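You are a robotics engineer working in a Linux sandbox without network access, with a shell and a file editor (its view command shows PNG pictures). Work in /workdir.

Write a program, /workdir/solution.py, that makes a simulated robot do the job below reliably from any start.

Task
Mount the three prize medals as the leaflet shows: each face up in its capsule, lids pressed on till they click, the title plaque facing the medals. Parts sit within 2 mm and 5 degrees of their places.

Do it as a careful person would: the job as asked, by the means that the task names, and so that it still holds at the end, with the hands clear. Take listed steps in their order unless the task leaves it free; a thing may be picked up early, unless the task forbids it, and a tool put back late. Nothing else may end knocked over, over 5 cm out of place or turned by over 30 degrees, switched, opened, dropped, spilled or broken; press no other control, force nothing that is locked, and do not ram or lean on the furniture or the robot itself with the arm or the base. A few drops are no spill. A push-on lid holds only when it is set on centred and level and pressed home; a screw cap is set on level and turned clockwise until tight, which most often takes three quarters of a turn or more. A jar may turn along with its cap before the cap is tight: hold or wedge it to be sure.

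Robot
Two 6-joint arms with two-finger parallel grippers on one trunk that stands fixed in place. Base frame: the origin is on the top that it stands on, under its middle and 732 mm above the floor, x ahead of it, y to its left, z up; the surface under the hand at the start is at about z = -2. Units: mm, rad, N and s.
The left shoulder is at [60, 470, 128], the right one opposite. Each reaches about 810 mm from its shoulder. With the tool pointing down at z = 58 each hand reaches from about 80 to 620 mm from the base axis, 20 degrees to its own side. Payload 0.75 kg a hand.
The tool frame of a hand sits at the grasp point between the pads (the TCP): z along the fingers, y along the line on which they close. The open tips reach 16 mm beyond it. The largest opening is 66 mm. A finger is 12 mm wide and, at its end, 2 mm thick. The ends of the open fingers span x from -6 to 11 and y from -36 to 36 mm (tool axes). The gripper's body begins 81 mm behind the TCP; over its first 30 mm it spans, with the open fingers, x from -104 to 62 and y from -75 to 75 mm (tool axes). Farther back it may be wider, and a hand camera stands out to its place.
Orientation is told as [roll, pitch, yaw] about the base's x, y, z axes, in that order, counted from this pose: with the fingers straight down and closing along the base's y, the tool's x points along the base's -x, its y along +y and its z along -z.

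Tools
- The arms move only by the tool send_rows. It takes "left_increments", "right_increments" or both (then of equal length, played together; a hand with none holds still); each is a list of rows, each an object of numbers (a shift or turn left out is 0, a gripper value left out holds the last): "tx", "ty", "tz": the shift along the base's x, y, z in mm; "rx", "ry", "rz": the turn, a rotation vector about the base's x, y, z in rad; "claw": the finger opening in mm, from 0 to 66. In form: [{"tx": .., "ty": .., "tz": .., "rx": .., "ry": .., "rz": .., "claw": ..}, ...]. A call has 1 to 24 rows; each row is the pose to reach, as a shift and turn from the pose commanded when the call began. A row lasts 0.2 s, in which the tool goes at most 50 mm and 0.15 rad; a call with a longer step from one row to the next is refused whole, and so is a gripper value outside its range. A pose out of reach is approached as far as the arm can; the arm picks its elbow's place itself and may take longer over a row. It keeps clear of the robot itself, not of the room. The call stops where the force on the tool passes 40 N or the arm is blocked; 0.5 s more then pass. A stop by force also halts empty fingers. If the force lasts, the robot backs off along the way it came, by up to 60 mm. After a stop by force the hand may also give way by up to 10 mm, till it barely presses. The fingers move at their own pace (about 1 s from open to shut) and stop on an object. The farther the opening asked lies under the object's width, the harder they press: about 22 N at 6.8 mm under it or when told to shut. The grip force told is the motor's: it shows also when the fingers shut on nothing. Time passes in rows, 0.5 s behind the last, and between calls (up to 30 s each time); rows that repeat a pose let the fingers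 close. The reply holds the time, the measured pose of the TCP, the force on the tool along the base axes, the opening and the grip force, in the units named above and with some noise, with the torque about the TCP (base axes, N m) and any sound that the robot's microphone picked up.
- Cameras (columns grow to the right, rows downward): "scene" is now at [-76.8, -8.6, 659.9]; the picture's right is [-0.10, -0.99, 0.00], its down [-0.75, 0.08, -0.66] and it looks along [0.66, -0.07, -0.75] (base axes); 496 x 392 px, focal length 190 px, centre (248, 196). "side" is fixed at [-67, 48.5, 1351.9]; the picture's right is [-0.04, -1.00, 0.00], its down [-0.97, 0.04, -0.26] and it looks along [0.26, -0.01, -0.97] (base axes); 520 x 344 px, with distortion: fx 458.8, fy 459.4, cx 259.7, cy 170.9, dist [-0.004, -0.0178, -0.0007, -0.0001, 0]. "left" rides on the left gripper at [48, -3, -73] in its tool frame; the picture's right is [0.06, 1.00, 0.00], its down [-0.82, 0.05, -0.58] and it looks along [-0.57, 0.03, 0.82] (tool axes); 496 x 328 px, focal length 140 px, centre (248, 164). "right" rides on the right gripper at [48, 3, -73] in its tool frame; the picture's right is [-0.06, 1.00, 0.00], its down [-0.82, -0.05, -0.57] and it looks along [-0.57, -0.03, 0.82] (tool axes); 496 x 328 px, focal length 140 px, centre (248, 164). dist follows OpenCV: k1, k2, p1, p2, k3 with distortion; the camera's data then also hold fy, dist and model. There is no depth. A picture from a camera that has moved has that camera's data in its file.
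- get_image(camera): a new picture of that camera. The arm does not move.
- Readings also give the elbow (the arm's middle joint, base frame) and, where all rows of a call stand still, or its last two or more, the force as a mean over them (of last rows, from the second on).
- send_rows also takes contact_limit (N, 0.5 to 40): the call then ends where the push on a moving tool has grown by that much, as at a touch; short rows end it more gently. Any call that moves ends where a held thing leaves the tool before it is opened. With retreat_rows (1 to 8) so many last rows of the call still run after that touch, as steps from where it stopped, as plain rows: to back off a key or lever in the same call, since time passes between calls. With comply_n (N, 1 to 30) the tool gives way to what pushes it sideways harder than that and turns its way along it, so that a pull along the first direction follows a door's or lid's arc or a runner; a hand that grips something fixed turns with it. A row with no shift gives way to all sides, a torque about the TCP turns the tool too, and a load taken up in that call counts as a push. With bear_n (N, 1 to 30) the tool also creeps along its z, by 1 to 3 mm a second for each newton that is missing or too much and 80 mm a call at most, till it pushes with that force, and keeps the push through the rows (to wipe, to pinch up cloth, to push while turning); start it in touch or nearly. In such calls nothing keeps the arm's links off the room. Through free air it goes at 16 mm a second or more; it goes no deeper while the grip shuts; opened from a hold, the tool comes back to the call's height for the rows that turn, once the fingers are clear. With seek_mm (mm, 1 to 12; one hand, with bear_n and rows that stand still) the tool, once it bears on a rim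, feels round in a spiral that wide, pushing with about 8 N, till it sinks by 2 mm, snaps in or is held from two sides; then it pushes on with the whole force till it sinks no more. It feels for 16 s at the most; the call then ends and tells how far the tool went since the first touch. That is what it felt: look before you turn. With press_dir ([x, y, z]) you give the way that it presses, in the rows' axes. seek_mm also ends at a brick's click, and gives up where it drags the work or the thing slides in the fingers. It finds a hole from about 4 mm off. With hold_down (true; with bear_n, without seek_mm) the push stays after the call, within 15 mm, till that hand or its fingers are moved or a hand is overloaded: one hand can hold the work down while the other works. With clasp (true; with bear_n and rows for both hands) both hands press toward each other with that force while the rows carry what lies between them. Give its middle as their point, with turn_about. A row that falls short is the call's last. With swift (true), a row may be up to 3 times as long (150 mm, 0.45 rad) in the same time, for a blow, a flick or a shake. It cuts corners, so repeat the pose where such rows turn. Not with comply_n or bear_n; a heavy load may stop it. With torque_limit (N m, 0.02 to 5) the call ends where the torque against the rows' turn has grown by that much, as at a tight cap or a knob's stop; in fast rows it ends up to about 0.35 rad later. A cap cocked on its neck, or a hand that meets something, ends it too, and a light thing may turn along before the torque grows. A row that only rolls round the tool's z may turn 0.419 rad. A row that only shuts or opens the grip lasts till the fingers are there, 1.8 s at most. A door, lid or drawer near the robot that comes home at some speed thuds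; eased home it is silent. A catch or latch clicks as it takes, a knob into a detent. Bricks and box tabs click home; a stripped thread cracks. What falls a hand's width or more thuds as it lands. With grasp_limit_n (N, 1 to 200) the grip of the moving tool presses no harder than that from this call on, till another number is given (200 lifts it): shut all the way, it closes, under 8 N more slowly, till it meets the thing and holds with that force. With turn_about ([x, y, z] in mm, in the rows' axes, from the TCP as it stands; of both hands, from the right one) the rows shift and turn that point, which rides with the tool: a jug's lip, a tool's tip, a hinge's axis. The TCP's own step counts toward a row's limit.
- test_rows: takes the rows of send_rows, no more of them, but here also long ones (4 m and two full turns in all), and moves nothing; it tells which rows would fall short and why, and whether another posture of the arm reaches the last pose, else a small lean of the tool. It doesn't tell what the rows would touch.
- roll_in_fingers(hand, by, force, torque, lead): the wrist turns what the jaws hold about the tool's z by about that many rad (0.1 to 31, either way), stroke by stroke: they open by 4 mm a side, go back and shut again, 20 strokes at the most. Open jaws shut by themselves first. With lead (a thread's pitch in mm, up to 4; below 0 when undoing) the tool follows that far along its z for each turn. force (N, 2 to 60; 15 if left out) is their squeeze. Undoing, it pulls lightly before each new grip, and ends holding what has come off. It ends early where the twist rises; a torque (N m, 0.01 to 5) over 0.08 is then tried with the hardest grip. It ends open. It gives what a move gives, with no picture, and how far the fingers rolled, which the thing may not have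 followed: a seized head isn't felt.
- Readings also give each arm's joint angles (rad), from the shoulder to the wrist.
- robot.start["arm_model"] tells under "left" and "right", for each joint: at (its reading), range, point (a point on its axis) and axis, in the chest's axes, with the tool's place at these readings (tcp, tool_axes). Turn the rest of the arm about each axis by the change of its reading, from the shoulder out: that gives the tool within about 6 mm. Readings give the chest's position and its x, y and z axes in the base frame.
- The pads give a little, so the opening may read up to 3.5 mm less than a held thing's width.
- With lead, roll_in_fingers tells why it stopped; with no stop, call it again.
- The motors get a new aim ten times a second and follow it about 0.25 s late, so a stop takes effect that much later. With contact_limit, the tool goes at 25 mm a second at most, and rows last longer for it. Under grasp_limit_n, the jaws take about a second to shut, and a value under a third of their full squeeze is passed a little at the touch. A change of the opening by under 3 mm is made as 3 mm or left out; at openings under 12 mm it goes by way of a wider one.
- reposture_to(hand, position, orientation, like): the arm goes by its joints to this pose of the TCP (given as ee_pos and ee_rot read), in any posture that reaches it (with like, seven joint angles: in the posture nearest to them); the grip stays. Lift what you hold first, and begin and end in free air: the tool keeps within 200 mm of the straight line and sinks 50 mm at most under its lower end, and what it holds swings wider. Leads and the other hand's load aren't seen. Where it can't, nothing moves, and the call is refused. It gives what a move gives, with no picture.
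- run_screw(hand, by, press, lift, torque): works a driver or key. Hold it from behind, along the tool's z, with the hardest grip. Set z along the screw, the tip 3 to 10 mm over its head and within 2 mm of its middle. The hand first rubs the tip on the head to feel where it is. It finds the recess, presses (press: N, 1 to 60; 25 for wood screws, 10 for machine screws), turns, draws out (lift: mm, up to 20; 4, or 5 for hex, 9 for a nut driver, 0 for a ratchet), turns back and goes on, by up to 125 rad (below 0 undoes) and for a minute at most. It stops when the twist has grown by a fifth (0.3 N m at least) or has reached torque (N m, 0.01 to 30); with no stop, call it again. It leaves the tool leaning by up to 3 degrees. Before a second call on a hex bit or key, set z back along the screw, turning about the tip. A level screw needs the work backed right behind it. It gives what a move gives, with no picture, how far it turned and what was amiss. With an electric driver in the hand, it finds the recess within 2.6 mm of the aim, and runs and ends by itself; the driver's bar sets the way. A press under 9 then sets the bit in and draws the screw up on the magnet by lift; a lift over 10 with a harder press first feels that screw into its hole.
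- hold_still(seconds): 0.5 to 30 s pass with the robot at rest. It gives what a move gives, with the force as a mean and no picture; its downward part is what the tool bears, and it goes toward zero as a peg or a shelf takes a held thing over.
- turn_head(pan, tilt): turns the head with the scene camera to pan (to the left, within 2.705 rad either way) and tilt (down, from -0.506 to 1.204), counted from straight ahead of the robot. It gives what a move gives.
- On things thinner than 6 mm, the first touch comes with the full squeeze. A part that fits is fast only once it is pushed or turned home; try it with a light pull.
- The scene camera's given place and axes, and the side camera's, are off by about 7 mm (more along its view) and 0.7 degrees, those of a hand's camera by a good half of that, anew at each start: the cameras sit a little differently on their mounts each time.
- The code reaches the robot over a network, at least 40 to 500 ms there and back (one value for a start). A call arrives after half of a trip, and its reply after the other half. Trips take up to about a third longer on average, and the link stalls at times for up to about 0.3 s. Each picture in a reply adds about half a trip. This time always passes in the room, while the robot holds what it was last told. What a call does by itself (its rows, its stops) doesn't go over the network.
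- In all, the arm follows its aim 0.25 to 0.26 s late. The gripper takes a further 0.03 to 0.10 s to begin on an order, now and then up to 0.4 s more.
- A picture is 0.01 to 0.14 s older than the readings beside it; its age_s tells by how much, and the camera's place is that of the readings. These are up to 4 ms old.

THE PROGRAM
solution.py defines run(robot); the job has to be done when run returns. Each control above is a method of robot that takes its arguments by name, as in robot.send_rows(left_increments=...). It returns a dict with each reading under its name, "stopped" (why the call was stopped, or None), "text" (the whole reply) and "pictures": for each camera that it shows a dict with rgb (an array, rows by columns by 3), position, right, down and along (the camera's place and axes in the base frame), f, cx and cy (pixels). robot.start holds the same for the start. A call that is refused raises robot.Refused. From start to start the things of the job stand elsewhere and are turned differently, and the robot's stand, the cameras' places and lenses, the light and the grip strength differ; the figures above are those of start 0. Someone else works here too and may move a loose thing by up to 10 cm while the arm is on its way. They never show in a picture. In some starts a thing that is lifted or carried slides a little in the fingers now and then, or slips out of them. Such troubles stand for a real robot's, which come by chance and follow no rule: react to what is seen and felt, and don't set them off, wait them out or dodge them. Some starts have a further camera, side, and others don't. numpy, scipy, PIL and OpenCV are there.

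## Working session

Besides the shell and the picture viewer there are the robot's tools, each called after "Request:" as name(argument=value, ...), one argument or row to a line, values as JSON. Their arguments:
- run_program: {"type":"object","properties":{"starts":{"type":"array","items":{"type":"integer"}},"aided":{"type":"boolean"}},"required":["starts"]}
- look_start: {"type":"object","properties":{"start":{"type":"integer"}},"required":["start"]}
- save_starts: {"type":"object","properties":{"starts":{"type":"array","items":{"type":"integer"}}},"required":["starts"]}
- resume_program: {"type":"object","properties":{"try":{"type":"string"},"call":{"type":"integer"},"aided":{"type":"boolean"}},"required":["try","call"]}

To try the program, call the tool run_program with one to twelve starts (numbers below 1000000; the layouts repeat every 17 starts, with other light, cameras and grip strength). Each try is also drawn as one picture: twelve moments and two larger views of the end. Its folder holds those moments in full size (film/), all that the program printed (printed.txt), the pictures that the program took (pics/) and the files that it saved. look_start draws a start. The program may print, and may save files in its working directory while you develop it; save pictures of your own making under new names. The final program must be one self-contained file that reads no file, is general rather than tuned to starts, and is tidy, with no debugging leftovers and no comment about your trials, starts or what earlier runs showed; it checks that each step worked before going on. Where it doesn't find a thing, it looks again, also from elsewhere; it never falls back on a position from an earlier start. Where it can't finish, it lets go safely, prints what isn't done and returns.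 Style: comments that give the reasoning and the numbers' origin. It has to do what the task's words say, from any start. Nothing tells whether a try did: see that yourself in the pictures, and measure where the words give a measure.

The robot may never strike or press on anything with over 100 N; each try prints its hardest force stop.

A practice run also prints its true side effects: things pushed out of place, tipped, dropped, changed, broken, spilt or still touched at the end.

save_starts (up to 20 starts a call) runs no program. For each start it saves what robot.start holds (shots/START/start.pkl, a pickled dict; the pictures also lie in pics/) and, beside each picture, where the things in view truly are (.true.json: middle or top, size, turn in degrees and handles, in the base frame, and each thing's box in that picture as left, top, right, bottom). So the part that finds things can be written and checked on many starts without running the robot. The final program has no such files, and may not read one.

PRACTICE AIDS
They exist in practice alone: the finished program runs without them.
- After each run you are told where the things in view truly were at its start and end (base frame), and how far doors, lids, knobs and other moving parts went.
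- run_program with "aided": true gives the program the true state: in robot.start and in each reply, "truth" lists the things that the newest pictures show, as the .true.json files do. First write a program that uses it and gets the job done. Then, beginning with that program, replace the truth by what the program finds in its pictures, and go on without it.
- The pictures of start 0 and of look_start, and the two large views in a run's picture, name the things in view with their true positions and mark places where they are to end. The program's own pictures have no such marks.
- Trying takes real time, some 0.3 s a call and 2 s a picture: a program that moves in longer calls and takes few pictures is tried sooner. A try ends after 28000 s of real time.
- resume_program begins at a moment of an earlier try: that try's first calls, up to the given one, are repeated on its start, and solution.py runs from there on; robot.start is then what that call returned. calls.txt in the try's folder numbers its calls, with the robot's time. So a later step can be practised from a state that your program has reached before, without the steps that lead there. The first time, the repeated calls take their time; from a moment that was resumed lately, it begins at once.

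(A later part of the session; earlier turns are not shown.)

View /workdir/v/a.png

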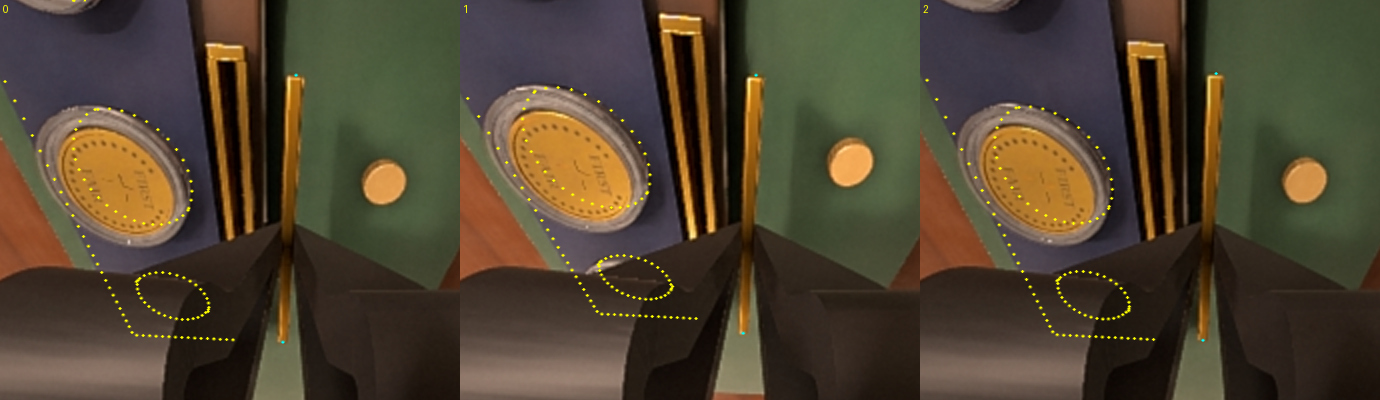

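```bash
cd /workdir && ls && wc -l p*.py && cat p4_job.py
```

```text
arm0.py
arm1.py
ba.py
ba2.py
ba3.py
ba4.py
by.py
c1.py
cal.py
cl.py
dev.py
e.py
ed.py
em.py
f.sh
fa.py
face_large.npy
face_medium.npy
face_small.npy
faces0.pkl
faces1.pkl
faces2.pkl
faces3.pkl
fb.py
fin.py
fing.pkl
fing.py
id.py
keep
kin.py
lf.py
mk.sh
mont.py
nt.sh
o1.txt
o2.txt
old
ov.py
p1_geom.py
p2_vision.py
p3_arm.py
p4_job.py
pics
pl.py
rec.py
res.py
runs
sh.py
shots
solution.py
st.py
st2.py
start0
t.py
t10.py
t2.py
t3.py
t4.py
t5.py
t6.py
t7.py
t8.py
t9.py
t_drop.py
t_flip.py
t_lid.py
t_run.py
tab.pkl
tr.py
v
x1.py
x2.py
x3.py
x4.py
x5.py
x6.py
y1.py
y2.pkl
y2.py
y3.py
y4.py
y5.py
y6.py
y7.py
z1.py
z2.py
z3.py
z4.py
  123 p1_geom.py
  448 p2_vision.py
  315 p3_arm.py
  792 p4_job.py
    8 pl.py
 1686 total


class Job:
    """The leaflet's steps: cups into the sockets, medals into the cups, lids on, plaque into the slot."""

    # How far the fingertips reach down a part's side. On a medal they must leave
    # enough of its 5 mm free for it to enter the cup before they meet the rim.
    OVERLAP = {"cup": 7.0, "lid": 5.0, "medal": 3.2, "capsule": 6.5, "plaque": 12.0}
    # As a part enters its seat: by how many mm one edge leads the middle, and keeps off the wall.
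    SLANT = {"cup": 2.5, "lid": 2.5, "medal": 2.5, "capsule": 2.8, "plaque": 5.0}
    CLEAR = {"cup": 1.3, "lid": -1.3, "medal": 1.2, "capsule": 1.3, "plaque": 4.0}
    FLIP_LEANS = (0.6, -0.45)  # rad, either way: the gripper's body stays 30 mm over the tips
    GRIP = 12  # N: gentle on the thin capsules; the metal parts get the full squeeze
    TRAVEL_Z = 72.0  # empty fingertips clear the stand's load (48 mm) here
    # What stands round the board, kept clear of with a margin: x and y range, height.
    NEIGHBOURS = (((210, 500, 223, 465), 70), ((300, 500, 223, 465), 115), ((210, 500, -445, -285), 120),
                  ((-50, 130, 490, 700), 160), ((-50, 130, -700, -490), 160))
    # Parts in plain view score 0.25 to 0.38. Chance matches stay under 0.26 in a few views and
    # under 0.18 in many. When nothing better turns up, a weaker match is worth a close look.
    STRONG, FAIR, WEAK = 0.26, 0.18, 0.11

    def __init__(self, robot):
        self.robot = robot
        self.arms = [Arm(robot, "left"), Arm(robot, "right")]
        self.parts = [Medal(size) if kind == "medal" else Disc(kind, size)
                      for kind in ("cup", "medal", "lid", "capsule") for size in ("large", "small", "medium")]
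        self.parts.append(Plaque())
        self.clicks = 0

    def of_kind(self, kind, part):
        return next(other for other in self.parts if (other.kind, other.size) == (kind, part.size))

    def known(self, *ignored):
        return [part for part in self.parts if part.pose is not None and part not in ignored]

    # ---- Seeing ----

    def look(self, arm):
        view = arm.picture()
        if arm.part:
            arm.part.pose = arm.tool(view.q) @ arm.held
        arm.locate(view, [part.hull(part.pose) for part in self.known()])
        return view

    def calibrate(self):
        """Find the stand, learn each arm's errors from views of it, and find the parts in the same views."""
        for arm in self.arms:
            arm.sync(arm.rest)
            arm.parked = True
        for pan, slope in ((None, None), (0.0, 0.85), (0.2, 0.95), (-0.2, 0.75)):
            if pan is not None:
                self.robot.turn_head(pan=pan, tilt=slope)
            stand, share = find_stand(View(self.robot.get_image(camera="scene")["pictures"]["scene"]))
            note('stand', share)  #D
            if share > 0.5:
                break
        else:
            raise Trouble("the stand is not to be seen")
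        survey = []
        for arm in self.arms:
            arm.base, views = inv(stand), []
            self.call(arm)
            for x, y, z, yaw in ((-45, 190, 170, 0), (30, 110, 90, -0.8), (40, 100, 80, 0.4),
                                 (55, 210, 170, 0), (150, 215, 170, 0)):
                arm.move(hand((x, arm.sign * y, z), arm.sign * yaw), claw=66)
                views.append(arm.picture())
            arm.learn(views)
            note(arm.side, arm.state[:6] * 57.3, arm.state[16:19], [v.info for v in views])  #D
            survey, stand = survey + views, inv(arm.frame(arm.state))
        for v in survey: keep('survey', v)  #D
        self.find(survey, [part for part in self.parts if part.kind != "capsule"], self.FAIR)

    def support(self, points):
        """The height of what a part would come to lie on."""
        tops = [np.where(part.distance(points - part.pose[:3, 3]) < 0, part.pose[2, 3] + part.height, TABLE_Z)
                for part in self.known() if part.seated]
        return np.max(tops + [ground(points)], 0)

    def vacant(self, part, places):
        """Whether the part could be at each place: beside the known things, or on a part but off its middle."""
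        apart = [~inside(box, places) for box, _ in self.NEIGHBOURS]
        for other in self.known(part):
            upon = other.seated | (places[:, 2] > other.pose[2, 3] + 4)
            apart.append(np.where(upon, norm(places[:, :2] - other.pose[:2, 3], axis=1) > 5,
                                  other.distance(apply(inv(other.pose), places)) > 0.3 * part.width + 2))
        return np.all(apart, 0)

    def screened(self, view, part):
        """The view without the mounted cups, if a cup or lid is sought: their rims look like its own."""
        view = copy.deepcopy(view)
        for other in self.known(part):
            if part.kind in ("cup", "lid") and other.kind in ("cup", "capsule") and other.seated:
                view.hide(view.project(other.hull(other.pose)), 1)
        return view

    def candidates(self, part, views):
        """The four best matches of a part as (value, part, fit). Places where it was sought in vain count less."""
        poses, views = part.resting(self.support), [self.screened(view, part) for view in views]
        scores = part.match(views, poses) * self.vacant(part, poses[:, :3, 3])
        for _ in range(4):
            guess = poses[scores.argmax()]
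            near = sorted((view for view in views if view.sees(view.project(part.hull(guess))).mean() > 0.35),
                          key=lambda view: norm(view.camera[:3, 3] - guess[:3, 3]))[:3]
            if near:
                fit = part.fit(near, guess, (4, 4, *part.LOOSE), (3, 2, 2))
                if tilt(guess) == 0 and tilt(fit.pose) < 0.08 and abs(fit.x[2]) < 3:  # flat on what is under it
                    fit.pose = level(np.r_[fit.pose[:2, 3], guess[2, 3]], heading(fit.pose))
                if fit.share > 0.4:
                    yield scores.max() + fit.strength - 0.03 * part.misses(guess), part, fit
            scores[norm(poses[:, :2, 3] - guess[:2, 3], axis=1) < 20] = 0

    def find(self, views, parts, least):
        """Give the missing parts their poses. Their rings are much alike, so the best matches choose first."""
        while parts:
            matches = [match for part in parts for match in self.candidates(part, views)]
            for value, part, fit in sorted(matches, key=lambda match: -match[0]):
                if part.pose is None and value > least and self.vacant(part, fit.pose[None, :3, 3])[0]:
                    part.pose = fit.pose
                    note('found', part.name, value, fit.share, *versus(self, part))  #D
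            missing = [part for part in parts if part.pose is None]
            parts = missing if len(missing) < len(parts) else []

    def search(self, part):
        """Look for a missing part from where the hand is, from above, then from lower down and farther out."""
        views, part.fell, part.face_down = [], False, None
        for spots in ((), ((-140, 130, 170), (-45, 190, 170), (55, 210, 170), (150, 215, 170)),
                      ((-90, 120, 120), (20, 80, 120), (110, 110, 120),
                       (150, 280, 130), (40, 300, 130), (-60, 290, 130))):
            for arm in sorted(self.arms, key=lambda arm: arm.parked)[:2 if spots else 1]:
                self.call(arm)
                arm.rise(self.TRAVEL_Z)
                for tool in [hand((x, arm.sign * y, z), 0) for x, y, z in spots] or [shifted(arm.tool(), 10 * UP)]:
                    if self.effort(arm, tool, 66, []) < 6 and arm.keeps_clear(tool):
                        arm.move(tool, claw=66)
                        views.append(self.look(arm))
                        keep('search', views[-1])  #D
                missing = [other for other in self.parts
                           if other is part or other.pose is None and not other.seated and other.kind != "capsule"]
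                self.find(views, missing, self.FAIR if len(views) > 5 else self.STRONG)
                if part.pose is not None:
                    return
        if part.handled and part.kind != "cup":  # in its own seat it hardly shows, so that is felt for once more
            part.pose, part.fell, part.handled = level(self.seat(part)[0]), True, False
            return
        self.find(views, [part], self.WEAK)
        if part.pose is None:
            raise Hopeless("it is not to be found")

    def measure(self, part, views, spread, reaches):
        """Refit a part at rest. One that lies flat has the height of what it lies on."""
        views = [self.screened(view, part) for view in views]
        fit = part.fit(views, part.pose, (spread, spread, *part.LOOSE), reaches)
        x, y, z = fit.pose[:3, 3]
        support = min((TABLE_Z, 0.0, PEG_Z, FLOOR_Z, FELT_Z), key=lambda height: abs(height - z))
        note('  free fit', fit.pose[:3, 3], tilt(fit.pose) * 57.3, fit.share)  #D
        if tilt(fit.pose) < 0.08 and abs(support - z) < 2.2:
            guess = level((x, y, support), heading(fit.pose))
            fit = part.fit(views, guess, (1.5, 1.5, 0.3, 0.003, 0.003, part.LOOSE[3]), (2, 2))
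        note('  measure', fit.share, fit.hits, *versus(self, part, fit.pose), views[-1].info)  #D
        keep('measure', views[-1], rim(part, fit.pose, views[-1]), name=part.name, fit=fit.pose)  #D
        if fit.share < 0.4:
            part.lose()
            raise Trouble("it is not where it was")
        part.pose = fit.pose

    def check_hold(self, arm):
        """The pads give, so a held part reads up to 3.5 mm narrower than it is."""
        if not arm.part.width - 3.6 < arm.width < arm.part.width + 1.5:
            raise Trouble("it is not in the fingers")

    def measure_held(self, arm):
        """Refit the part in the fingers."""
        self.check_hold(arm)
        part, view = arm.part, self.screened(self.look(arm), arm.part)
        pivot = UP * (part.height - self.OVERLAP[part.kind] / 2)
        placed = part.in_fingers(view, view.tool @ arm.held, arm.grip_yaw, pivot)
        before = arm.held  #D
        if placed is not None:
            arm.held = inv(view.tool) @ placed
        part.pose = view.tool @ arm.held
        note('  held', arm.held[:3, 3], 'd', gap(before, arm.held)[[0, 2, 4]] * (1, 1, 57.3), placed is not None, *versus(self, part), view.info)  #D
        keep('held', view, rim(part, part.pose, view))  #D

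    # ---- Planning ----

    def relief(self, points, ignored, room=5):
        """The height of whatever lies under the points, with some room round the parts."""
        heights = [ground(points)] + [np.where(inside(box, points), top, TABLE_Z) for box, top in self.NEIGHBOURS]
        # The leaflet leans back by 20 degrees. Its foot is 185 mm or more behind the stand, and behind the parts.
        foot = max([185] + [part.hull(part.pose)[:, 0].max() for part in self.known() if part.pose[1, 3] < 245])
        heights.append(np.where(abs(points[:, 1] + 30) < 255, (points[:, 0] - foot) / 0.364 + TABLE_Z, TABLE_Z))
        for part in self.known(*ignored):
            beside = part.distance(apply(inv(part.pose), np.c_[points[:, :2], np.full(len(points), part.pose[2, 3])]))
            rack = 7 * (part.kind == "plaque" and not part.seated)
            beside -= part.height * np.sin(tilt(part.pose)) + rack
            heights.append(np.where(beside < room, part.hull(part.pose)[:, 2].max(), TABLE_Z))
        return np.max(heights, 0)

    def free(self, place, part):
        """Whether there is room for a part and the open fingers at a place."""
        around = np.vstack([ring(16) * share * (part.radius + 15) for share in (0.3, 0.65, 1)])
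        return self.relief(place + around, [part]).max() <= place[2]

    def effort(self, arm, tool, opening, ignored):
        """How awkward a pose of the hand is; 1 is as bad as one more handing over."""
        try:
            q = arm.joints(tool)
        except Trouble:
            return np.inf
        fingers = [(x, side * (opening / 2 + y), z) for side in (1, -1) for x, y, z in
                   ((-1.5, 0, 15.5), (8, 0, 15.5), (-1.5, 2.3, 15.5), (8, 2.3, 15.5), (3, 4, 11), (-4, 6.5, 5),
                    (10, 6.5, 5), (-11, 2, -10), (14, 14, -10), (-15, 25, -40), (15, 25, -40),
                    (-20, 42, -60), (0, 42, -60), (20, 42, -60))]
        body = [(x, side * y, -75) for side in (1, -1) for x, y in
                ((-110, 28), (-70, 28), (68, 22), (28, 80), (0, 80), (-28, 80))]
        points = apply(tool, fingers + body)
        # The hand comes down some millimetres off its aim, so near misses count too, the nearer the more.
        scatter, weights = np.vstack([(0, 0, 0), ring(8) * 2, ring(8) * 4.5]), np.repeat((2, 0.4, 0.2), (1, 8, 8))
        heights = self.relief((points + scatter[:, None]).reshape(-1, 3), ignored, 0).reshape(len(scatter), -1)
        clashes = np.maximum((heights + 0.8 - points[:, 2]).max(1), 0)
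        mast = max(45 - norm((points - arm.frame(arm.state)[:3, 3])[:, :2], axis=1).min(), 0)  # on the base's origin
        stretch = max(1.3 - q[2], 0) / 0.45  # with the elbow straighter than 0.85 rad the tool rests millimetres off
        lock = max(0.45 - q[4], 0) / 0.2  # with the wrist straight, its two rolls have one axis
        return (np.minimum(clashes, 1) @ weights + clashes[0] / 2 + mast / 5 + stretch ** 2 + lock ** 2
                + (tilt(tool @ pose(DOWN)) / 0.6) ** 2 + (q[5] / 2.5) ** 2)

    def opening(self, arm, part, grasp):
        """The effort of a grasp and the fingers' opening for it: wide where there is room."""
        return min((self.effort(arm, part.pose @ grasp, opening, [part]) + extra, opening)
                   for opening, extra in ((np.clip(part.width + 14, 30, 66), 0), (part.width + 7, 0.6)))

    def grasp(self, part, yaw, lean):
        """The tool's pose in the part's frame. It leans about the middle of what the pads cover.

        A medal is so thin that this has to be near the tips' lower corner, or that would meet the board.
        """
        half, corner = self.OVERLAP[part.kind] / 2, np.clip(4.5 * lean, -2.7, 2.7) * (part.kind == "medal")
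        return hand((0, 0, part.height - half), yaw, lean) @ pose(position=(-corner, 0, half))

    def seat(self, part):
        """Where a part belongs, and the height at which it enters there."""
< truncated lines 338-584 >
...part.kind == "plaque" else 0.35) * (mouth - seat[2])
            self.check_hold(arm)
            view = self.look(arm)
            part.pose = view.tool @ arm.held
            note('  sunk', part.pose[:3, 3] - seat, 'tips', arm.tips_z(), 'F', arm.force, *versus(self, part)); keep('sunk', view, rim(part, part.pose, view))  #D
            if part.pose[2, 3] < expected:
                self.release(arm)
                part.pose, part.fell = level(seat, spin), True
                return
            arm.move(shifted(arm.tool(), 12 * UP), speed=8)
        raise Trouble("it does not go into its seat")

    def easiest(self, point, opening, yaw=None, twist=0.0):
        """The arm that gets its empty fingertips to a point most easily, and its tool's pose there."""
        options = []
        for arm, lean in itertools.product(self.arms, (0, 0.12, 0.25)):
            tool = hand(point, arm.bearing(point) + arm.sign * twist if yaw is None else yaw, lean)
            options.append((self.effort(arm, shifted(tool, 3 * UP), opening, self.parts) + arm.parked / 2, arm, tool))
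        return min(options, key=lambda option: option[0])[1:]

    def bring(self, point, opening, yaw=None, twist=0.0, within=1.5):
        """Hold empty fingertips over a point. Returns the arm and the way left down."""
        arm, tool = self.easiest(point, opening, yaw, twist)
        self.call(arm)
        far = norm(gap(arm.tool(), tool)[:2]) > 25
        if far:
            arm.rise(self.TRAVEL_Z)
        arm.move(*[shifted(tool, (self.TRAVEL_Z - point[2]) * UP)] * int(far), shifted(tool, 18 * UP), claw=opening)
        return arm, self.hover(arm, tool @ pose(position=TIPS), pose(position=TIPS), 8, (within, within, 9, 9))

    def feel(self, part):
        """Touch the middle of a part's seat from above. Returns the arm, and by how much the top is too high."""
        top = self.seat(part)[0] + (FOAM if part.kind == "cup" else part.height) * UP
        arm, left = self.bring(top, 14, 0.0 if part.kind == "plaque" else None)
        arm.sink(left + 5)
        self.look(arm)
        note('  touch', arm.tips_z() - top[2], 'F', arm.force, *versus(self, part))  #D
        return arm, arm.tips_z() - top[2]

    def coax(self, part):
        """Close the fingers just over the cup's rim, one way and across, so that what is caught on it drops home."""
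        seat, mouth = self.seat(part)
        for twist in (np.pi / 2, 0):
            arm, left = self.bring(np.r_[seat[:2], mouth + 1.8], 66, twist=twist, within=1.0)
            arm.sink(left)
            arm.grip(part.width - 1, 5)
            arm.send([arm.command], 66, grasp_limit_n=200)
            arm.rise(55)

    def astray(self, arm, lid):
        """Whether a lid shows so far off its cup's middle that coaxing fingers would land on it."""
        arm.move(shifted(arm.tool(), (self.TRAVEL_Z - arm.tips_z()) * UP), claw=66)
        for value, _, fit in self.candidates(lid, [self.look(arm)]):
            if value > self.FAIR and 33 - lid.radius < norm(gap(lid.pose, fit.pose)[:2]) < lid.radius:
                lid.pose, lid.fell = fit.pose, False
                return True
        return False

    def centre(self, plaque):
        """Push at the plaque from both ends, so that it drops in if one end rests on the slot's."""
        for side in (1, -1):
            # With the plaque home, the shut fingers' sloping backs touch it from 51 mm off the middle.
            arm, left = self.bring(np.array([SLOT[0], side * 85.0, 38.0]), 0, 0.0, within=2.5)
            arm.sink(left)
            arm.move(shifted(arm.tool(), (SLOT[0], side * 48.0, 38.0) - apply(arm.tool(), TIPS)), speed=4)
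            arm.move(shifted(arm.tool(), (0, side * 12, 0)), speed=8)
            arm.rise(self.TRAVEL_Z)
            self.touched()
            note('  centred', *versus(self, plaque))  #D

    def read_turn(self, medal, placed):
        """By how much a medal is turned, or None if no engraving shows.

        From straight above, the polished face mirrors the black hand and hides its engraving.
        """
        scores, centre = np.zeros(360), np.r_[placed[:2, 3], 50]
        spots = [(45, 20, -0.3), (45, 80, 0), (50, 0, 0), (40, 50, 0)]  # ahead, aside and lean
        tools = {arm: [level(centre, -arm.sign * yaw) @ hand((x, arm.sign * y, 0), 0, lean)
                       for yaw in (0, 1.3) for x, y, lean in spots] for arm in self.arms}
        efforts = {arm: [self.effort(arm, shifted(tool, -8 * UP), 66, []) for tool in tools[arm]] for arm in self.arms}
        for arm in sorted(self.arms, key=lambda arm: min(efforts[arm]) + arm.parked / 2):
            for tool, effort in zip(tools[arm], efforts[arm]):
                # A clear view scores 0.5 to 0.95 at the right turn and under 0.5 elsewhere, the plain back under 0.17.
                if scores.max() < 0.6 ** 3 and effort < 2.8 and arm.keeps_clear(tool):
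                    self.call(arm)
                    arm.rise(centre[2])
                    arm.move(tool, claw=66)
                    view = self.look(arm)
                    seen = placed if medal.seated else medal.fit([view], placed, (3, 3, *medal.LOOSE), (4, 2, 2)).pose
                    one = turn_scores(view, medal, seen)  #D
                    scores += np.maximum(turn_scores(view, medal, seen), 0) ** 3
                    note('  face', arm.side, [t is tool for t in tools[arm]].index(True), (one.argmax() + 180) % 360 - 180, float(one.max()), float(np.roll(one, -one.argmax())[6:-5].max()), *versus(self, medal, seen)); keep('face', view, name=medal.name, fit=seen)  #D
        return wrap(np.radians(scores.argmax())) if scores.max() > 0.38 ** 3 else None

    def lies_face_down(self, medal):
        """The pegs hold the medals face up. One that lies elsewhere may have turned over as it fell.

        If neither side can be read, it is left as it lay, after an even number of flips.
        """
        if not medal.handled and norm((medal.pose[:3, 3] - PEGS)[:, :2], axis=1).min() < PEG_RADIUS:
            return False
        return medal.flips < 4 and self.read_turn(medal, medal.pose) is None

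    def straighten(self, capsule):
        """Grip, release and lid each turn a medal by some degrees. Turn its capsule back in the socket."""
        for _ in range(12):
            angle = self.read_turn(self.of_kind("medal", capsule), level(capsule.pose[:3, 3] + FOAM * UP))
            if angle is None:
                raise Hopeless("no engraving shows, so its medal may be face down or askew")
            if abs(angle) < np.radians(2.5):  # half of what the task allows
                return
            top = capsule.pose[:3, 3] + (capsule.height - self.OVERLAP["lid"]) * UP
            arm, left = self.bring(top, 66, 0.0, within=0.9)
            arm.sink(left)
            arm.grip(0, 6)
            note('  turn', angle * 57.3, arm.width, arm.tips_z() - top[2], *versus(self, capsule))  #D
            arm.slide(np.zeros(3), np.clip(-angle, -0.6, 0.6))
            arm.grip(66)
            arm.rise(50, 8)
            self.touched()
            if not self.stands(capsule):
                capsule.pose = None
                raise Trouble("it has left its socket")
        raise Hopeless("its medal does not come straight")

    def stands(self, part):
        """Whether a cup or capsule stands level in its socket. Where the picture leaves a doubt, it is felt for."""
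        seat = self.seat(part)[0]
        arm = min(self.arms, key=lambda arm: arm.parked)
        arm.rise(self.TRAVEL_Z)
        if norm(arm.tool()[:2, 3] - seat[:2]) > 25 or arm.width < 60:
            arm, tool = self.easiest(np.r_[seat[:2], self.TRAVEL_Z], 66)
            self.call(arm)
            arm.move(tool, claw=66)
        view = self.look(arm)
        fit = part.fit([view], level(seat), (1.5, 1.5, *part.LOOSE), (4, 2, 2))
        note('  verify', fit.share, fit.x[:3], *versus(self, part, fit.pose), view.info)  #D
        keep('verify', view, rim(part, fit.pose, view), name=part.name)  #D
        part.pose = part.fit([view], level(seat), (0.6, 0.6, 0.3, 0.002, 0.002, 0.001), (2, 2)).pose
        if fit.share > 0.5 and tilt(fit.pose) < 0.06 and norm(fit.x[:3]) < 2.2:
            return True
        if fit.share < 0.35:
            return False
        arm, excess = self.feel(part)
        arm.rise(arm.tips_z() + 18, 10)
        return abs(excess) < 1.7

    def touched(self):
        for arm in self.arms:
            arm.allow_shift()

    def press(self, arm):
        """Press on the lid under the fingertips, harder and harder, till it clicks."""
        touch = arm.q
        for force in range(6, 40, 4):
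            if self.clicked() or norm(arm.force) > 32:  # the robot itself stops at 40 N
                break
            arm.push(touch, force)
            note('  press', force, arm.force)  #D
        arm.push(touch, 0)
        self.touched()

    def clicked(self):
        return sum(arm.clicks for arm in self.arms) > self.clicks

    def sits(self, part):
        """Whether a part sits in its seat, a lid with its click.

        Seated it feels within 1 mm of its height, caught on the rim 3 mm too high, and an empty seat 5 mm too low.
        """
        if part.kind in ("cup", "capsule"):
            if not self.stands(part):
                part.pose = None
                return False
            if part.kind == "capsule":
                self.straighten(part)
            return True
        part.pose = level(self.seat(part)[0])
        for attempt in range(4):  # the outlines of the others merge with their seats', so they are felt for
            if attempt:
                (self.centre if part.kind == "plaque" else self.coax)(part)
            arm, excess = self.feel(part)
            home = -3 < excess < 1.7
            if home and part.kind == "lid":
                self.press(arm)
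            arm.rise(arm.tips_z() + 18, 10)
            if self.clicked() if part.kind == "lid" else home:
                return True
            if excess <= -3:
                part.pose = None
                return False
            if part.kind == "lid" and not home and self.astray(arm, part):
                return False
        if home and part.flips > 2:
            raise Hopeless("it does not click")
        if home:  # a lid that has turned over in a fall feels much the same, lying on the rim
            part.face_down, excess = True, self.seat(part)[1] - part.pose[2, 3]
        part.pose, part.fell = shifted(part.pose, excess * UP), False  # it is stuck there, and is taken up anew
        return False

    def recover(self):
        """Take command again after a stop. Returns the arm that still holds a part, if one does."""
        if any(arm.command is None for arm in self.arms):
            for arm in sorted(self.arms, key=lambda arm: arm.command is not None):
                arm.regain()
        for arm in self.arms:
            if arm.part:
                part, arm.part.pose = arm.part, arm.tool() @ arm.held
                try:
                    self.check_hold(arm)
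                    return arm
                except Trouble:
                    arm.part, part.fell = None, True
                    arm.rise(self.TRAVEL_Z)
                    arm.grip(66)
        return None

    def close_up(self, capsule):
        """Once its lid has clicked, the three parts are one."""
        for part in self.parts:
            if part.size == capsule.size:
                part.pose = None
        capsule.pose, capsule.fell = level(self.seat(capsule)[0]), True

    def mount(self, part):
        """Whatever goes wrong, the next round starts from where the part then is."""
        self.clicks = sum(arm.clicks for arm in self.arms)
        failed, refusals = [], 0
        for _ in range(30):
            try:
                arm = self.recover()
                if arm and refusals == 2:  # a fresh grasp may do better, or a lid's other side
                    refusals = 0
                    self.put_down(arm)
                    part.face_down = part.face_down or part.kind == "lid"
                elif arm:
                    refusals += 1
                    (self.turn_over if part.face_down else self.insert)(arm)
                elif part.pose is None:
                    self.search(part)
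                elif norm(part.pose[:2, 3] - self.seat(part)[0][:2]) < 12 and part.fell:
                    part.seated = self.sits(part)
                    if part.seated:
                        if part.kind == "lid":
                            self.close_up(self.of_kind("capsule", part))
                        return
                elif part.fell:
                    part.pose = None
                elif part.kind == "medal" and part.face_down is None:
                    part.face_down = self.lies_face_down(part)
                else:
                    arm, yaw, lean, direct = self.plan(part, failed)
                    failed.append((arm, part.pose @ self.grasp(part, yaw, lean)))
                    self.pick(arm, part, yaw, lean)
                    failed, refusals = [], 0
                    if not direct:
                        self.put_down(arm)
            except (Trouble, self.robot.Refused) as trouble:
                note('TROUBLE', part.name, repr(trouble))  #D
                continue
        raise Hopeless("every try has failed")

    def let_go(self):
        """Empty the hands safely and take them clear."""
        for _ in range(3):
            try:
                arm = self.recover()
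                if arm:
                    self.put_down(arm)
                for arm in self.arms:
                    arm.park()
                return
            except (Trouble, self.robot.Refused):
                continue

    def attempt(self, part):
        """Mount a part. If that fails, the rest of the job is still worth doing."""
        try:
            self.mount(part)
        except Hopeless as reason:
            note('HOPELESS', part.name, repr(reason))  #D
            print(f"{part.name}: {reason}")
            self.let_go()

    def mount_all(self):
        for index, part in enumerate(self.parts):
            if all(other.seated for other in self.parts[:index] if other.size == part.size):
                self.attempt(part)
        for part in self.parts:  # the later steps may have disturbed a capsule
            if part.kind == "capsule" and part.seated and not self.stands(part):
                part.pose, part.seated = None, False
                self.attempt(part)


def run(robot):
    job = Job(robot)
    robot.job = job  #D
    try:
        job.calibrate()
        job.mount_all()
    except (Trouble, robot.Refused) as trouble:
        print("Stopped:", trouble)
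    job.let_go()
    missing = [part.name for part in job.parts if not part.seated]
    print("Not done: " + ", ".join(missing) if missing else "All three medals and the plaque are mounted.")
```

```bash
cd /workdir && sed -n 225,480p p4_job.py
```

```text
                + (tilt(tool @ pose(DOWN)) / 0.6) ** 2 + (q[5] / 2.5) ** 2)

    def opening(self, arm, part, grasp):
        """The effort of a grasp and the fingers' opening for it: wide where there is room."""
        return min((self.effort(arm, part.pose @ grasp, opening, [part]) + extra, opening)
                   for opening, extra in ((np.clip(part.width + 14, 30, 66), 0), (part.width + 7, 0.6)))

    def grasp(self, part, yaw, lean):
        """The tool's pose in the part's frame. It leans about the middle of what the pads cover.

        A medal is so thin that this has to be near the tips' lower corner, or that would meet the board.
        """
        half, corner = self.OVERLAP[part.kind] / 2, np.clip(4.5 * lean, -2.7, 2.7) * (part.kind == "medal")
        return hand((0, 0, part.height - half), yaw, lean) @ pose(position=(-corner, 0, half))

    def seat(self, part):
        """Where a part belongs, and the height at which it enters there."""
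        if part.kind == "plaque":
            return np.r_[SLOT, FLOOR_Z], SLOT_Z
        if part.kind in ("cup", "capsule"):
            return np.r_[SOCKETS[part.size], FLOOR_Z], FELT_Z
        cup = self.of_kind("cup", part)
        return np.r_[cup.pose[:2, 3], FLOOR_Z + FOAM], FLOOR_Z + cup.height

    def entry(self, part, yaw, spin):
        """The part's pose as it meets its seat, and the way to slide it then.

        The parts have only 0.6 mm to spare all round, less than the arm's scatter. So
        the edge nearest the robot goes in first, well clear of the wall, and is slid
        to the wall before the rest follows. A lid's edge is outside its cup's wall.
        """
        seat, mouth = self.seat(part)
        ahead = turn((spin + yaw) * UP)[:, 0]
        clear = ahead * self.CLEAR[part.kind]
        rotation = turn(np.cross(ahead, UP) * self.SLANT[part.kind] / part.radius) @ turn(spin * UP)
        return pose(rotation, np.r_[seat[:2], mouth + self.SLANT[part.kind]] + clear), -2 * clear

    def best_entry(self, arm, part, grasp, yaw):
        """The least effort of setting a part into its seat, with the yaw and spin for that entry.

        Medals and plaque keep their turn. The plaque may go in with either end first.
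        """
        facing = arm.bearing(self.seat(part)[0]) - yaw
        ways = {"medal": [(yaw, 0.0)], "plaque": [(yaw, 0.0), (yaw + np.pi, 0.0)]}.get(
            part.kind, [(yaw, facing + spin) for spin in (0, -0.5, 0.5)])
        ignored = [other for other in self.parts if other.size == part.size]
        tools = [shifted(self.entry(part, *way)[0], -5 * UP) @ grasp for way in ways]
        return min((self.effort(arm, tool, part.width + 6, ignored), *way) for tool, way in zip(tools, ways))

    def best_sweep(self, arm, part):
        """The least effort of drawing a disc over the board's near edge, with the tool's first and last pose."""
        options = [(np.inf, None, None)]
        height = 0.87 * part.radius + TABLE_Z / 2  # leaning by 60 degrees, it reaches half way down the board's side
        for y in range(-270, 271, 20):
            places = [np.array([BOARD[0] + x, y, 0]) for x in (-part.radius - 5, part.radius + 15)]
            if all(self.free(place, part) for place in places):
                tools = [hand(place + height * UP, 0, self.FLIP_LEANS[1]) for place in places]
                effort = max(self.effort(arm, tool, part.width + 6, [part]) for tool in tools)
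                options.append((effort + abs(y) / 200, *tools))
        return min(options, key=lambda option: option[0])

    def plan(self, part, failed):
        """Choose arm, yaw and lean of the grasp, unlike the failed ones, and whether it goes straight to the seat."""
        options = []
        detour = 7.0 if part.face_down else {"medal": 4.0, "plaque": np.inf}.get(part.kind, 1.0)
        if tilt(part.pose) < 0.05 and norm(part.pose[:2, 3] - (-128, 0)) < 110:
            detour += 3  # it lies where both arms reach it already
        leans = (-0.25, 0.0, 0.12, 0.25, 0.37)
        if part.face_down or tilt(part.pose) > 0.2 or part.pose[0, 3] > 142:  # there leaflet and machines are near
            leans += (-0.5, 0.5, 0.6, 0.8, 1.0, 1.15)
        for arm in self.arms:
            bearing = arm.bearing(part.pose[:3, 3]) - heading(part.pose)
            yaws = bearing + np.arange(-7, 8) * 0.25 if isinstance(part, Disc) else [-arm.sign * np.pi / 2]
            for lean in leans:
                onward = None
                if part.face_down:
                    onward = self.best_sweep(arm, part)[0] if lean == self.FLIP_LEANS[0] else np.inf
                for yaw in yaws:
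                    grasp = self.grasp(part, yaw, lean)
                    cost = self.opening(arm, part, grasp)[0]
                    if cost == np.inf:
                        continue
                    cost += sum(other is arm and norm(gap(tool, part.pose @ grasp)[3:]) < 0.3 for other, tool in failed)
                    if onward is None or part.kind == "medal" and not part.face_down:
                        onward = self.best_entry(arm, part, grasp, yaw)[0]
                    options += [(cost + onward + (lean / 0.45) ** 2, arm, yaw, lean, True),
                                (cost + detour + 0.2 + (lean / 0.9) ** 2, arm, yaw, lean, False)]
        for cost, arm, yaw, lean, direct in sorted(options, key=lambda option: option[0]):
            if cost < 25 and arm.keeps_clear(part.pose @ self.grasp(part, yaw, lean)):
                note('PLAN', part.name, cost, arm.side, 'yaw', (yaw + heading(part.pose)) * 57.3, 'lean', lean, 'direct', direct)  #D
                return arm, yaw, lean, direct
        if part.misses(part.pose):
            raise Hopeless("neither hand can take it")
        part.lose()
        raise Trouble("where no hand gets to, it may be a chance match")

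    # ---- Handling ----

    def call(self, arm):
        """Only one arm is over the board at a time."""
        for other in self.arms:
            if other is not arm:
                other.park()

    def pick(self, arm, part, yaw, lean):
        grasp, planned = self.grasp(part, yaw, lean), part.pose
        self.call(arm)
        arm.rise(self.TRAVEL_Z)
        target = part.pose @ grasp
        arm.move(shifted(target, (self.TRAVEL_Z - apply(target, TIPS)[2]) * UP), claw=66)
        first = self.look(arm)
        self.measure(part, [first], 4, (8, 4, 2, 2))
        over = self.OVERLAP[part.kind] + 4  # the tips are 4 mm over the part here
        arm.move(shifted(part.pose @ grasp, (over + 8) * UP), claw=self.opening(arm, part, grasp)[1], speed=22)
        arm.trim[:] = 0
        arm.settle(shifted(part.pose @ grasp, over * UP), 8, 1.0)
        grazing = lean > 0.7  # the closest view tells most, unless the hand leans so far that it shows the part edge on
        self.measure(part, [first] * grazing + [self.look(arm)], 2, (6, 4, 2, 2))
        change = gap(planned, part.pose)
        if norm(change[:3]) > 12 or norm(change[3:]) > 0.25:
            raise Trouble("it lies otherwise than planned")
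        depth = 0.6 if part.kind == "medal" else 1.2
        for attempt in range(8):
            arm.settle(part.pose @ grasp, over + 4, 0.6)
            view = self.screened(self.look(arm), part)
            fit = part.fit([view], part.pose, (1.5, 1.5, 0.3, 0.005, 0.005, part.LOOSE[3] / 3), (3, 2, 2))
            if not grazing:
                if fit.share < 0.4:
                    raise Trouble("it does not show between the fingers")
                part.pose = fit.pose
            error = apply(inv(part.pose) @ view.tool, TIPS) - apply(grasp, TIPS)
            note('  pre', fit.x[:3], fit.share, 'err', error, 'miss', arm.miss * 1e3, 'trim', arm.trim * 1e3)  #D
            keep('pre', view, rim(part, part.pose, view))  #D
            if error[2] > 1 and arm.force[2] > 6.5:  # friction alone reads up to 4 N after a descent
                raise Trouble("a finger lands on something")
            slack = 1 + attempt / 6
            if abs(error[2]) < depth * slack and norm(error[:2]) < 1.5 * slack:
                break
        else:
            raise Trouble("the hand does not come to rest round it")
        arm.part, arm.held, arm.grip_yaw, part.handled = part, inv(grasp), yaw, True
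        arm.grip(0, 200 if part.kind in ("medal", "plaque") else self.GRIP)
        note('  grip', arm.width, 'jump', gap(view.tool, arm.tool())[:3])  #D
        free = gap(arm.held, inv(arm.tool()) @ part.pose) * (1, 0, 1, 0, 1, 0)  # the pads set the other three
        arm.held = pose(turn(free[3:]) @ arm.held[:3, :3], arm.held[:3, 3] + free[:3])
        self.check_hold(arm)
        arm.move(shifted(arm.tool(), 25 * UP), speed=12)
        self.measure_held(arm)

    def carry(self, arm, target):
        """To 14 mm over the target, and no higher on the way than needed: a part that slips falls less far."""
        part, start = arm.part, arm.tool()
        hulls = [part.hull(tool @ arm.held) for tool in (start, target)]
        sweep = np.vstack([hulls[0] + (hulls[1] - hulls[0]) * share for share in np.linspace(0, 1, 60)])
        height = self.relief(sweep, [part]).max() + 12
        lifts = [max(height - hull[:, 2].min(), least) for hull, least in zip(hulls, (0, 14))]
        arm.move(shifted(start, lifts[0] * UP), shifted(target, lifts[1] * UP), shifted(target, 14 * UP), speed=24)
        self.measure_held(arm)

    def release(self, arm):
        """Open a little, with the weight off the tips, and leave straight up."""
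        part = arm.part
        arm.grip(min(66, part.width + 6), ease=0.5)
        arm.part = None
        self.touched()
        arm.move(shifted(arm.tool(), 14 * UP), speed=8)
        arm.move(shifted(arm.tool(), max(self.TRAVEL_Z - apply(arm.tool(), TIPS)[2], 15) * UP), claw=66)

    def put_down(self, arm):
        """Lay the part before the board, where both arms reach it. Metal shows only on the board, so it goes there."""
        part = arm.part
        other = self.arms[arm is self.arms[0]]
        axis = arm.held[:3, 2]
        lean = np.clip(np.arctan2(-axis[0], -axis[2]), -0.15, 0.45)
        options, metal = [], part.kind in ("medal", "plaque")
        places = [(-128, y, TABLE_Z) for y in range(-100, 101, 25)]
        places += [(x, y, 0) for x in range(-20, 131, 30) for y in range(-255, 256, 30) if metal]
        for place in np.array(places):
            if not self.free(place, part):
                continue
            tool = hand(place + UP * part.height, arm.bearing(place), lean)
            onward = self.effort(other, hand(place + UP * part.height, other.bearing(place), 0.1), 66, [part])
            cost = self.effort(arm, tool, 66, [part]) + min(onward, 5) + abs(place[1]) / 1000
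            options.append((cost + 10 * (metal and place[2] < 0), tool, place[2]))
        if not options:
            raise Trouble("there is no room to put it down")
        _, target, floor = min(options, key=lambda option: option[0])

        def clearance(tool):
            return part.hull(tool @ arm.held)[:, 2].min() - floor

        self.carry(arm, shifted(target, -clearance(target) * UP))
        arm.move(shifted(target, (4 - clearance(target)) * UP), speed=12)
        self.measure_held(arm)
        arm.sink(clearance(arm.tool()) + 1.5)
        placed = arm.tool() @ arm.held
        self.release(arm)
        part.pose = level(np.r_[placed[:2, 3], floor], heading(placed))
        self.measure(part, [self.look(arm)], 4, (8, 4, 2, 2))

    def turn_over(self, arm):
        """Turn the held medal or lid by 60 degrees with the wrist, and by the rest between the pads.

        For that it is drawn onto the board so low that its lower edge catches on the board's side.
        """
        part = arm.part
        effort, start, end = self.best_sweep(arm, part)
        if effort > 10:
            raise Trouble("there is no room to turn it over")
        self.carry(arm, start)
        arm.grip(0, 6)
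        arm.move(start, speed=8)
        note('  flip', apply(arm.tool(), TIPS), arm.width, 'F', arm.force); keep('flip', self.look(arm)); note('  ', *versus(self, part))  #D
        arm.move(end, speed=5)
        note('  flip', apply(arm.tool(), TIPS), arm.width, 'F', arm.force); keep('flip', self.look(arm)); note('  ', *versus(self, part))  #D
        self.release(arm)
        part.pose, part.flips = None, part.flips + 1

    def hover(self, arm, goal, held, height, limits=(0.8, 0.8, 0.06, 9)):
        """Bring a pose that rides on the hand to rest over the goal, so that sinking takes it there.

        limits are the errors in x, y, lean and yaw that will do. Returns the way left down.
        """
        arm.trim[:] = 0
        for attempt in range(9):
            line = arm.sink_line(goal[:3, 3])
            arm.settle(shifted(goal, -height * line) @ inv(held), 8, max(0.8 / (attempt + 1), 0.25))
            view = self.look(arm)
            error = gap(goal, view.tool @ held)
            left = error[2]
            error[:3] += line * left
            if arm.part: keep('hover', view, rim(arm.part, view.tool @ held, view)); note('  hover', error[:2], left, error[3:] * 57.3, *versus(self, arm.part, view.tool @ held), view.info)  #D
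            miss = norm(error[[0, 1, 3, 4, 5]] / np.repeat(limits, (1, 1, 2, 1)))
            if miss < 1 + attempt / 10 and abs(left - height) < 3:
                return left
        raise Trouble("the hand does not come to rest over the seat")

    def insert(self, arm):
        """Set the held part into its seat and let go of it."""
        part = arm.part
        seat, mouth = self.seat(part)
        # The plaque is measured beside the slot, which has its colour. Across the slot, no slant helps it.
        beside, limits = ((25, 0, 0), (0.4, 2.0, 0.04, 0.012)) if part.kind == "plaque" else (0, (0.8, 0.8, 0.06, 9))
        # What the pictures cannot tell is tried out: each new attempt aims a little to another side.
        for aside, back in ((0, 0), (0.6, 0), (-0.6, 0), (0, -0.4), (0, 0.4), (1.2, 0), (-1.2, 0)):
            _, yaw, spin = self.best_entry(arm, part, inv(arm.held), arm.grip_yaw)
            self.carry(arm, shifted(self.entry(part, yaw, spin)[0], beside) @ inv(arm.held))
            _, yaw, spin = self.best_entry(arm, part, inv(arm.held), arm.grip_yaw)  # now that it is measured anew
            goal, slide = self.entry(part, yaw, spin)
            arm.move(shifted(goal, 12 * UP) @ inv(arm.held), speed=15)
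            aim = shifted(goal, aside * np.cross(UP, unit(slide)) + back * slide)
            left = self.hover(arm, aim, arm.held, 3, limits)
            if part.kind == "medal":  # it drops the last bit, for the tips must stay off the rim
                arm.sink(min(left + 4.5, arm.tips_z() - mouth - 0.4))
                arm.slide(slide)
                expected = mouth + 1.5
```

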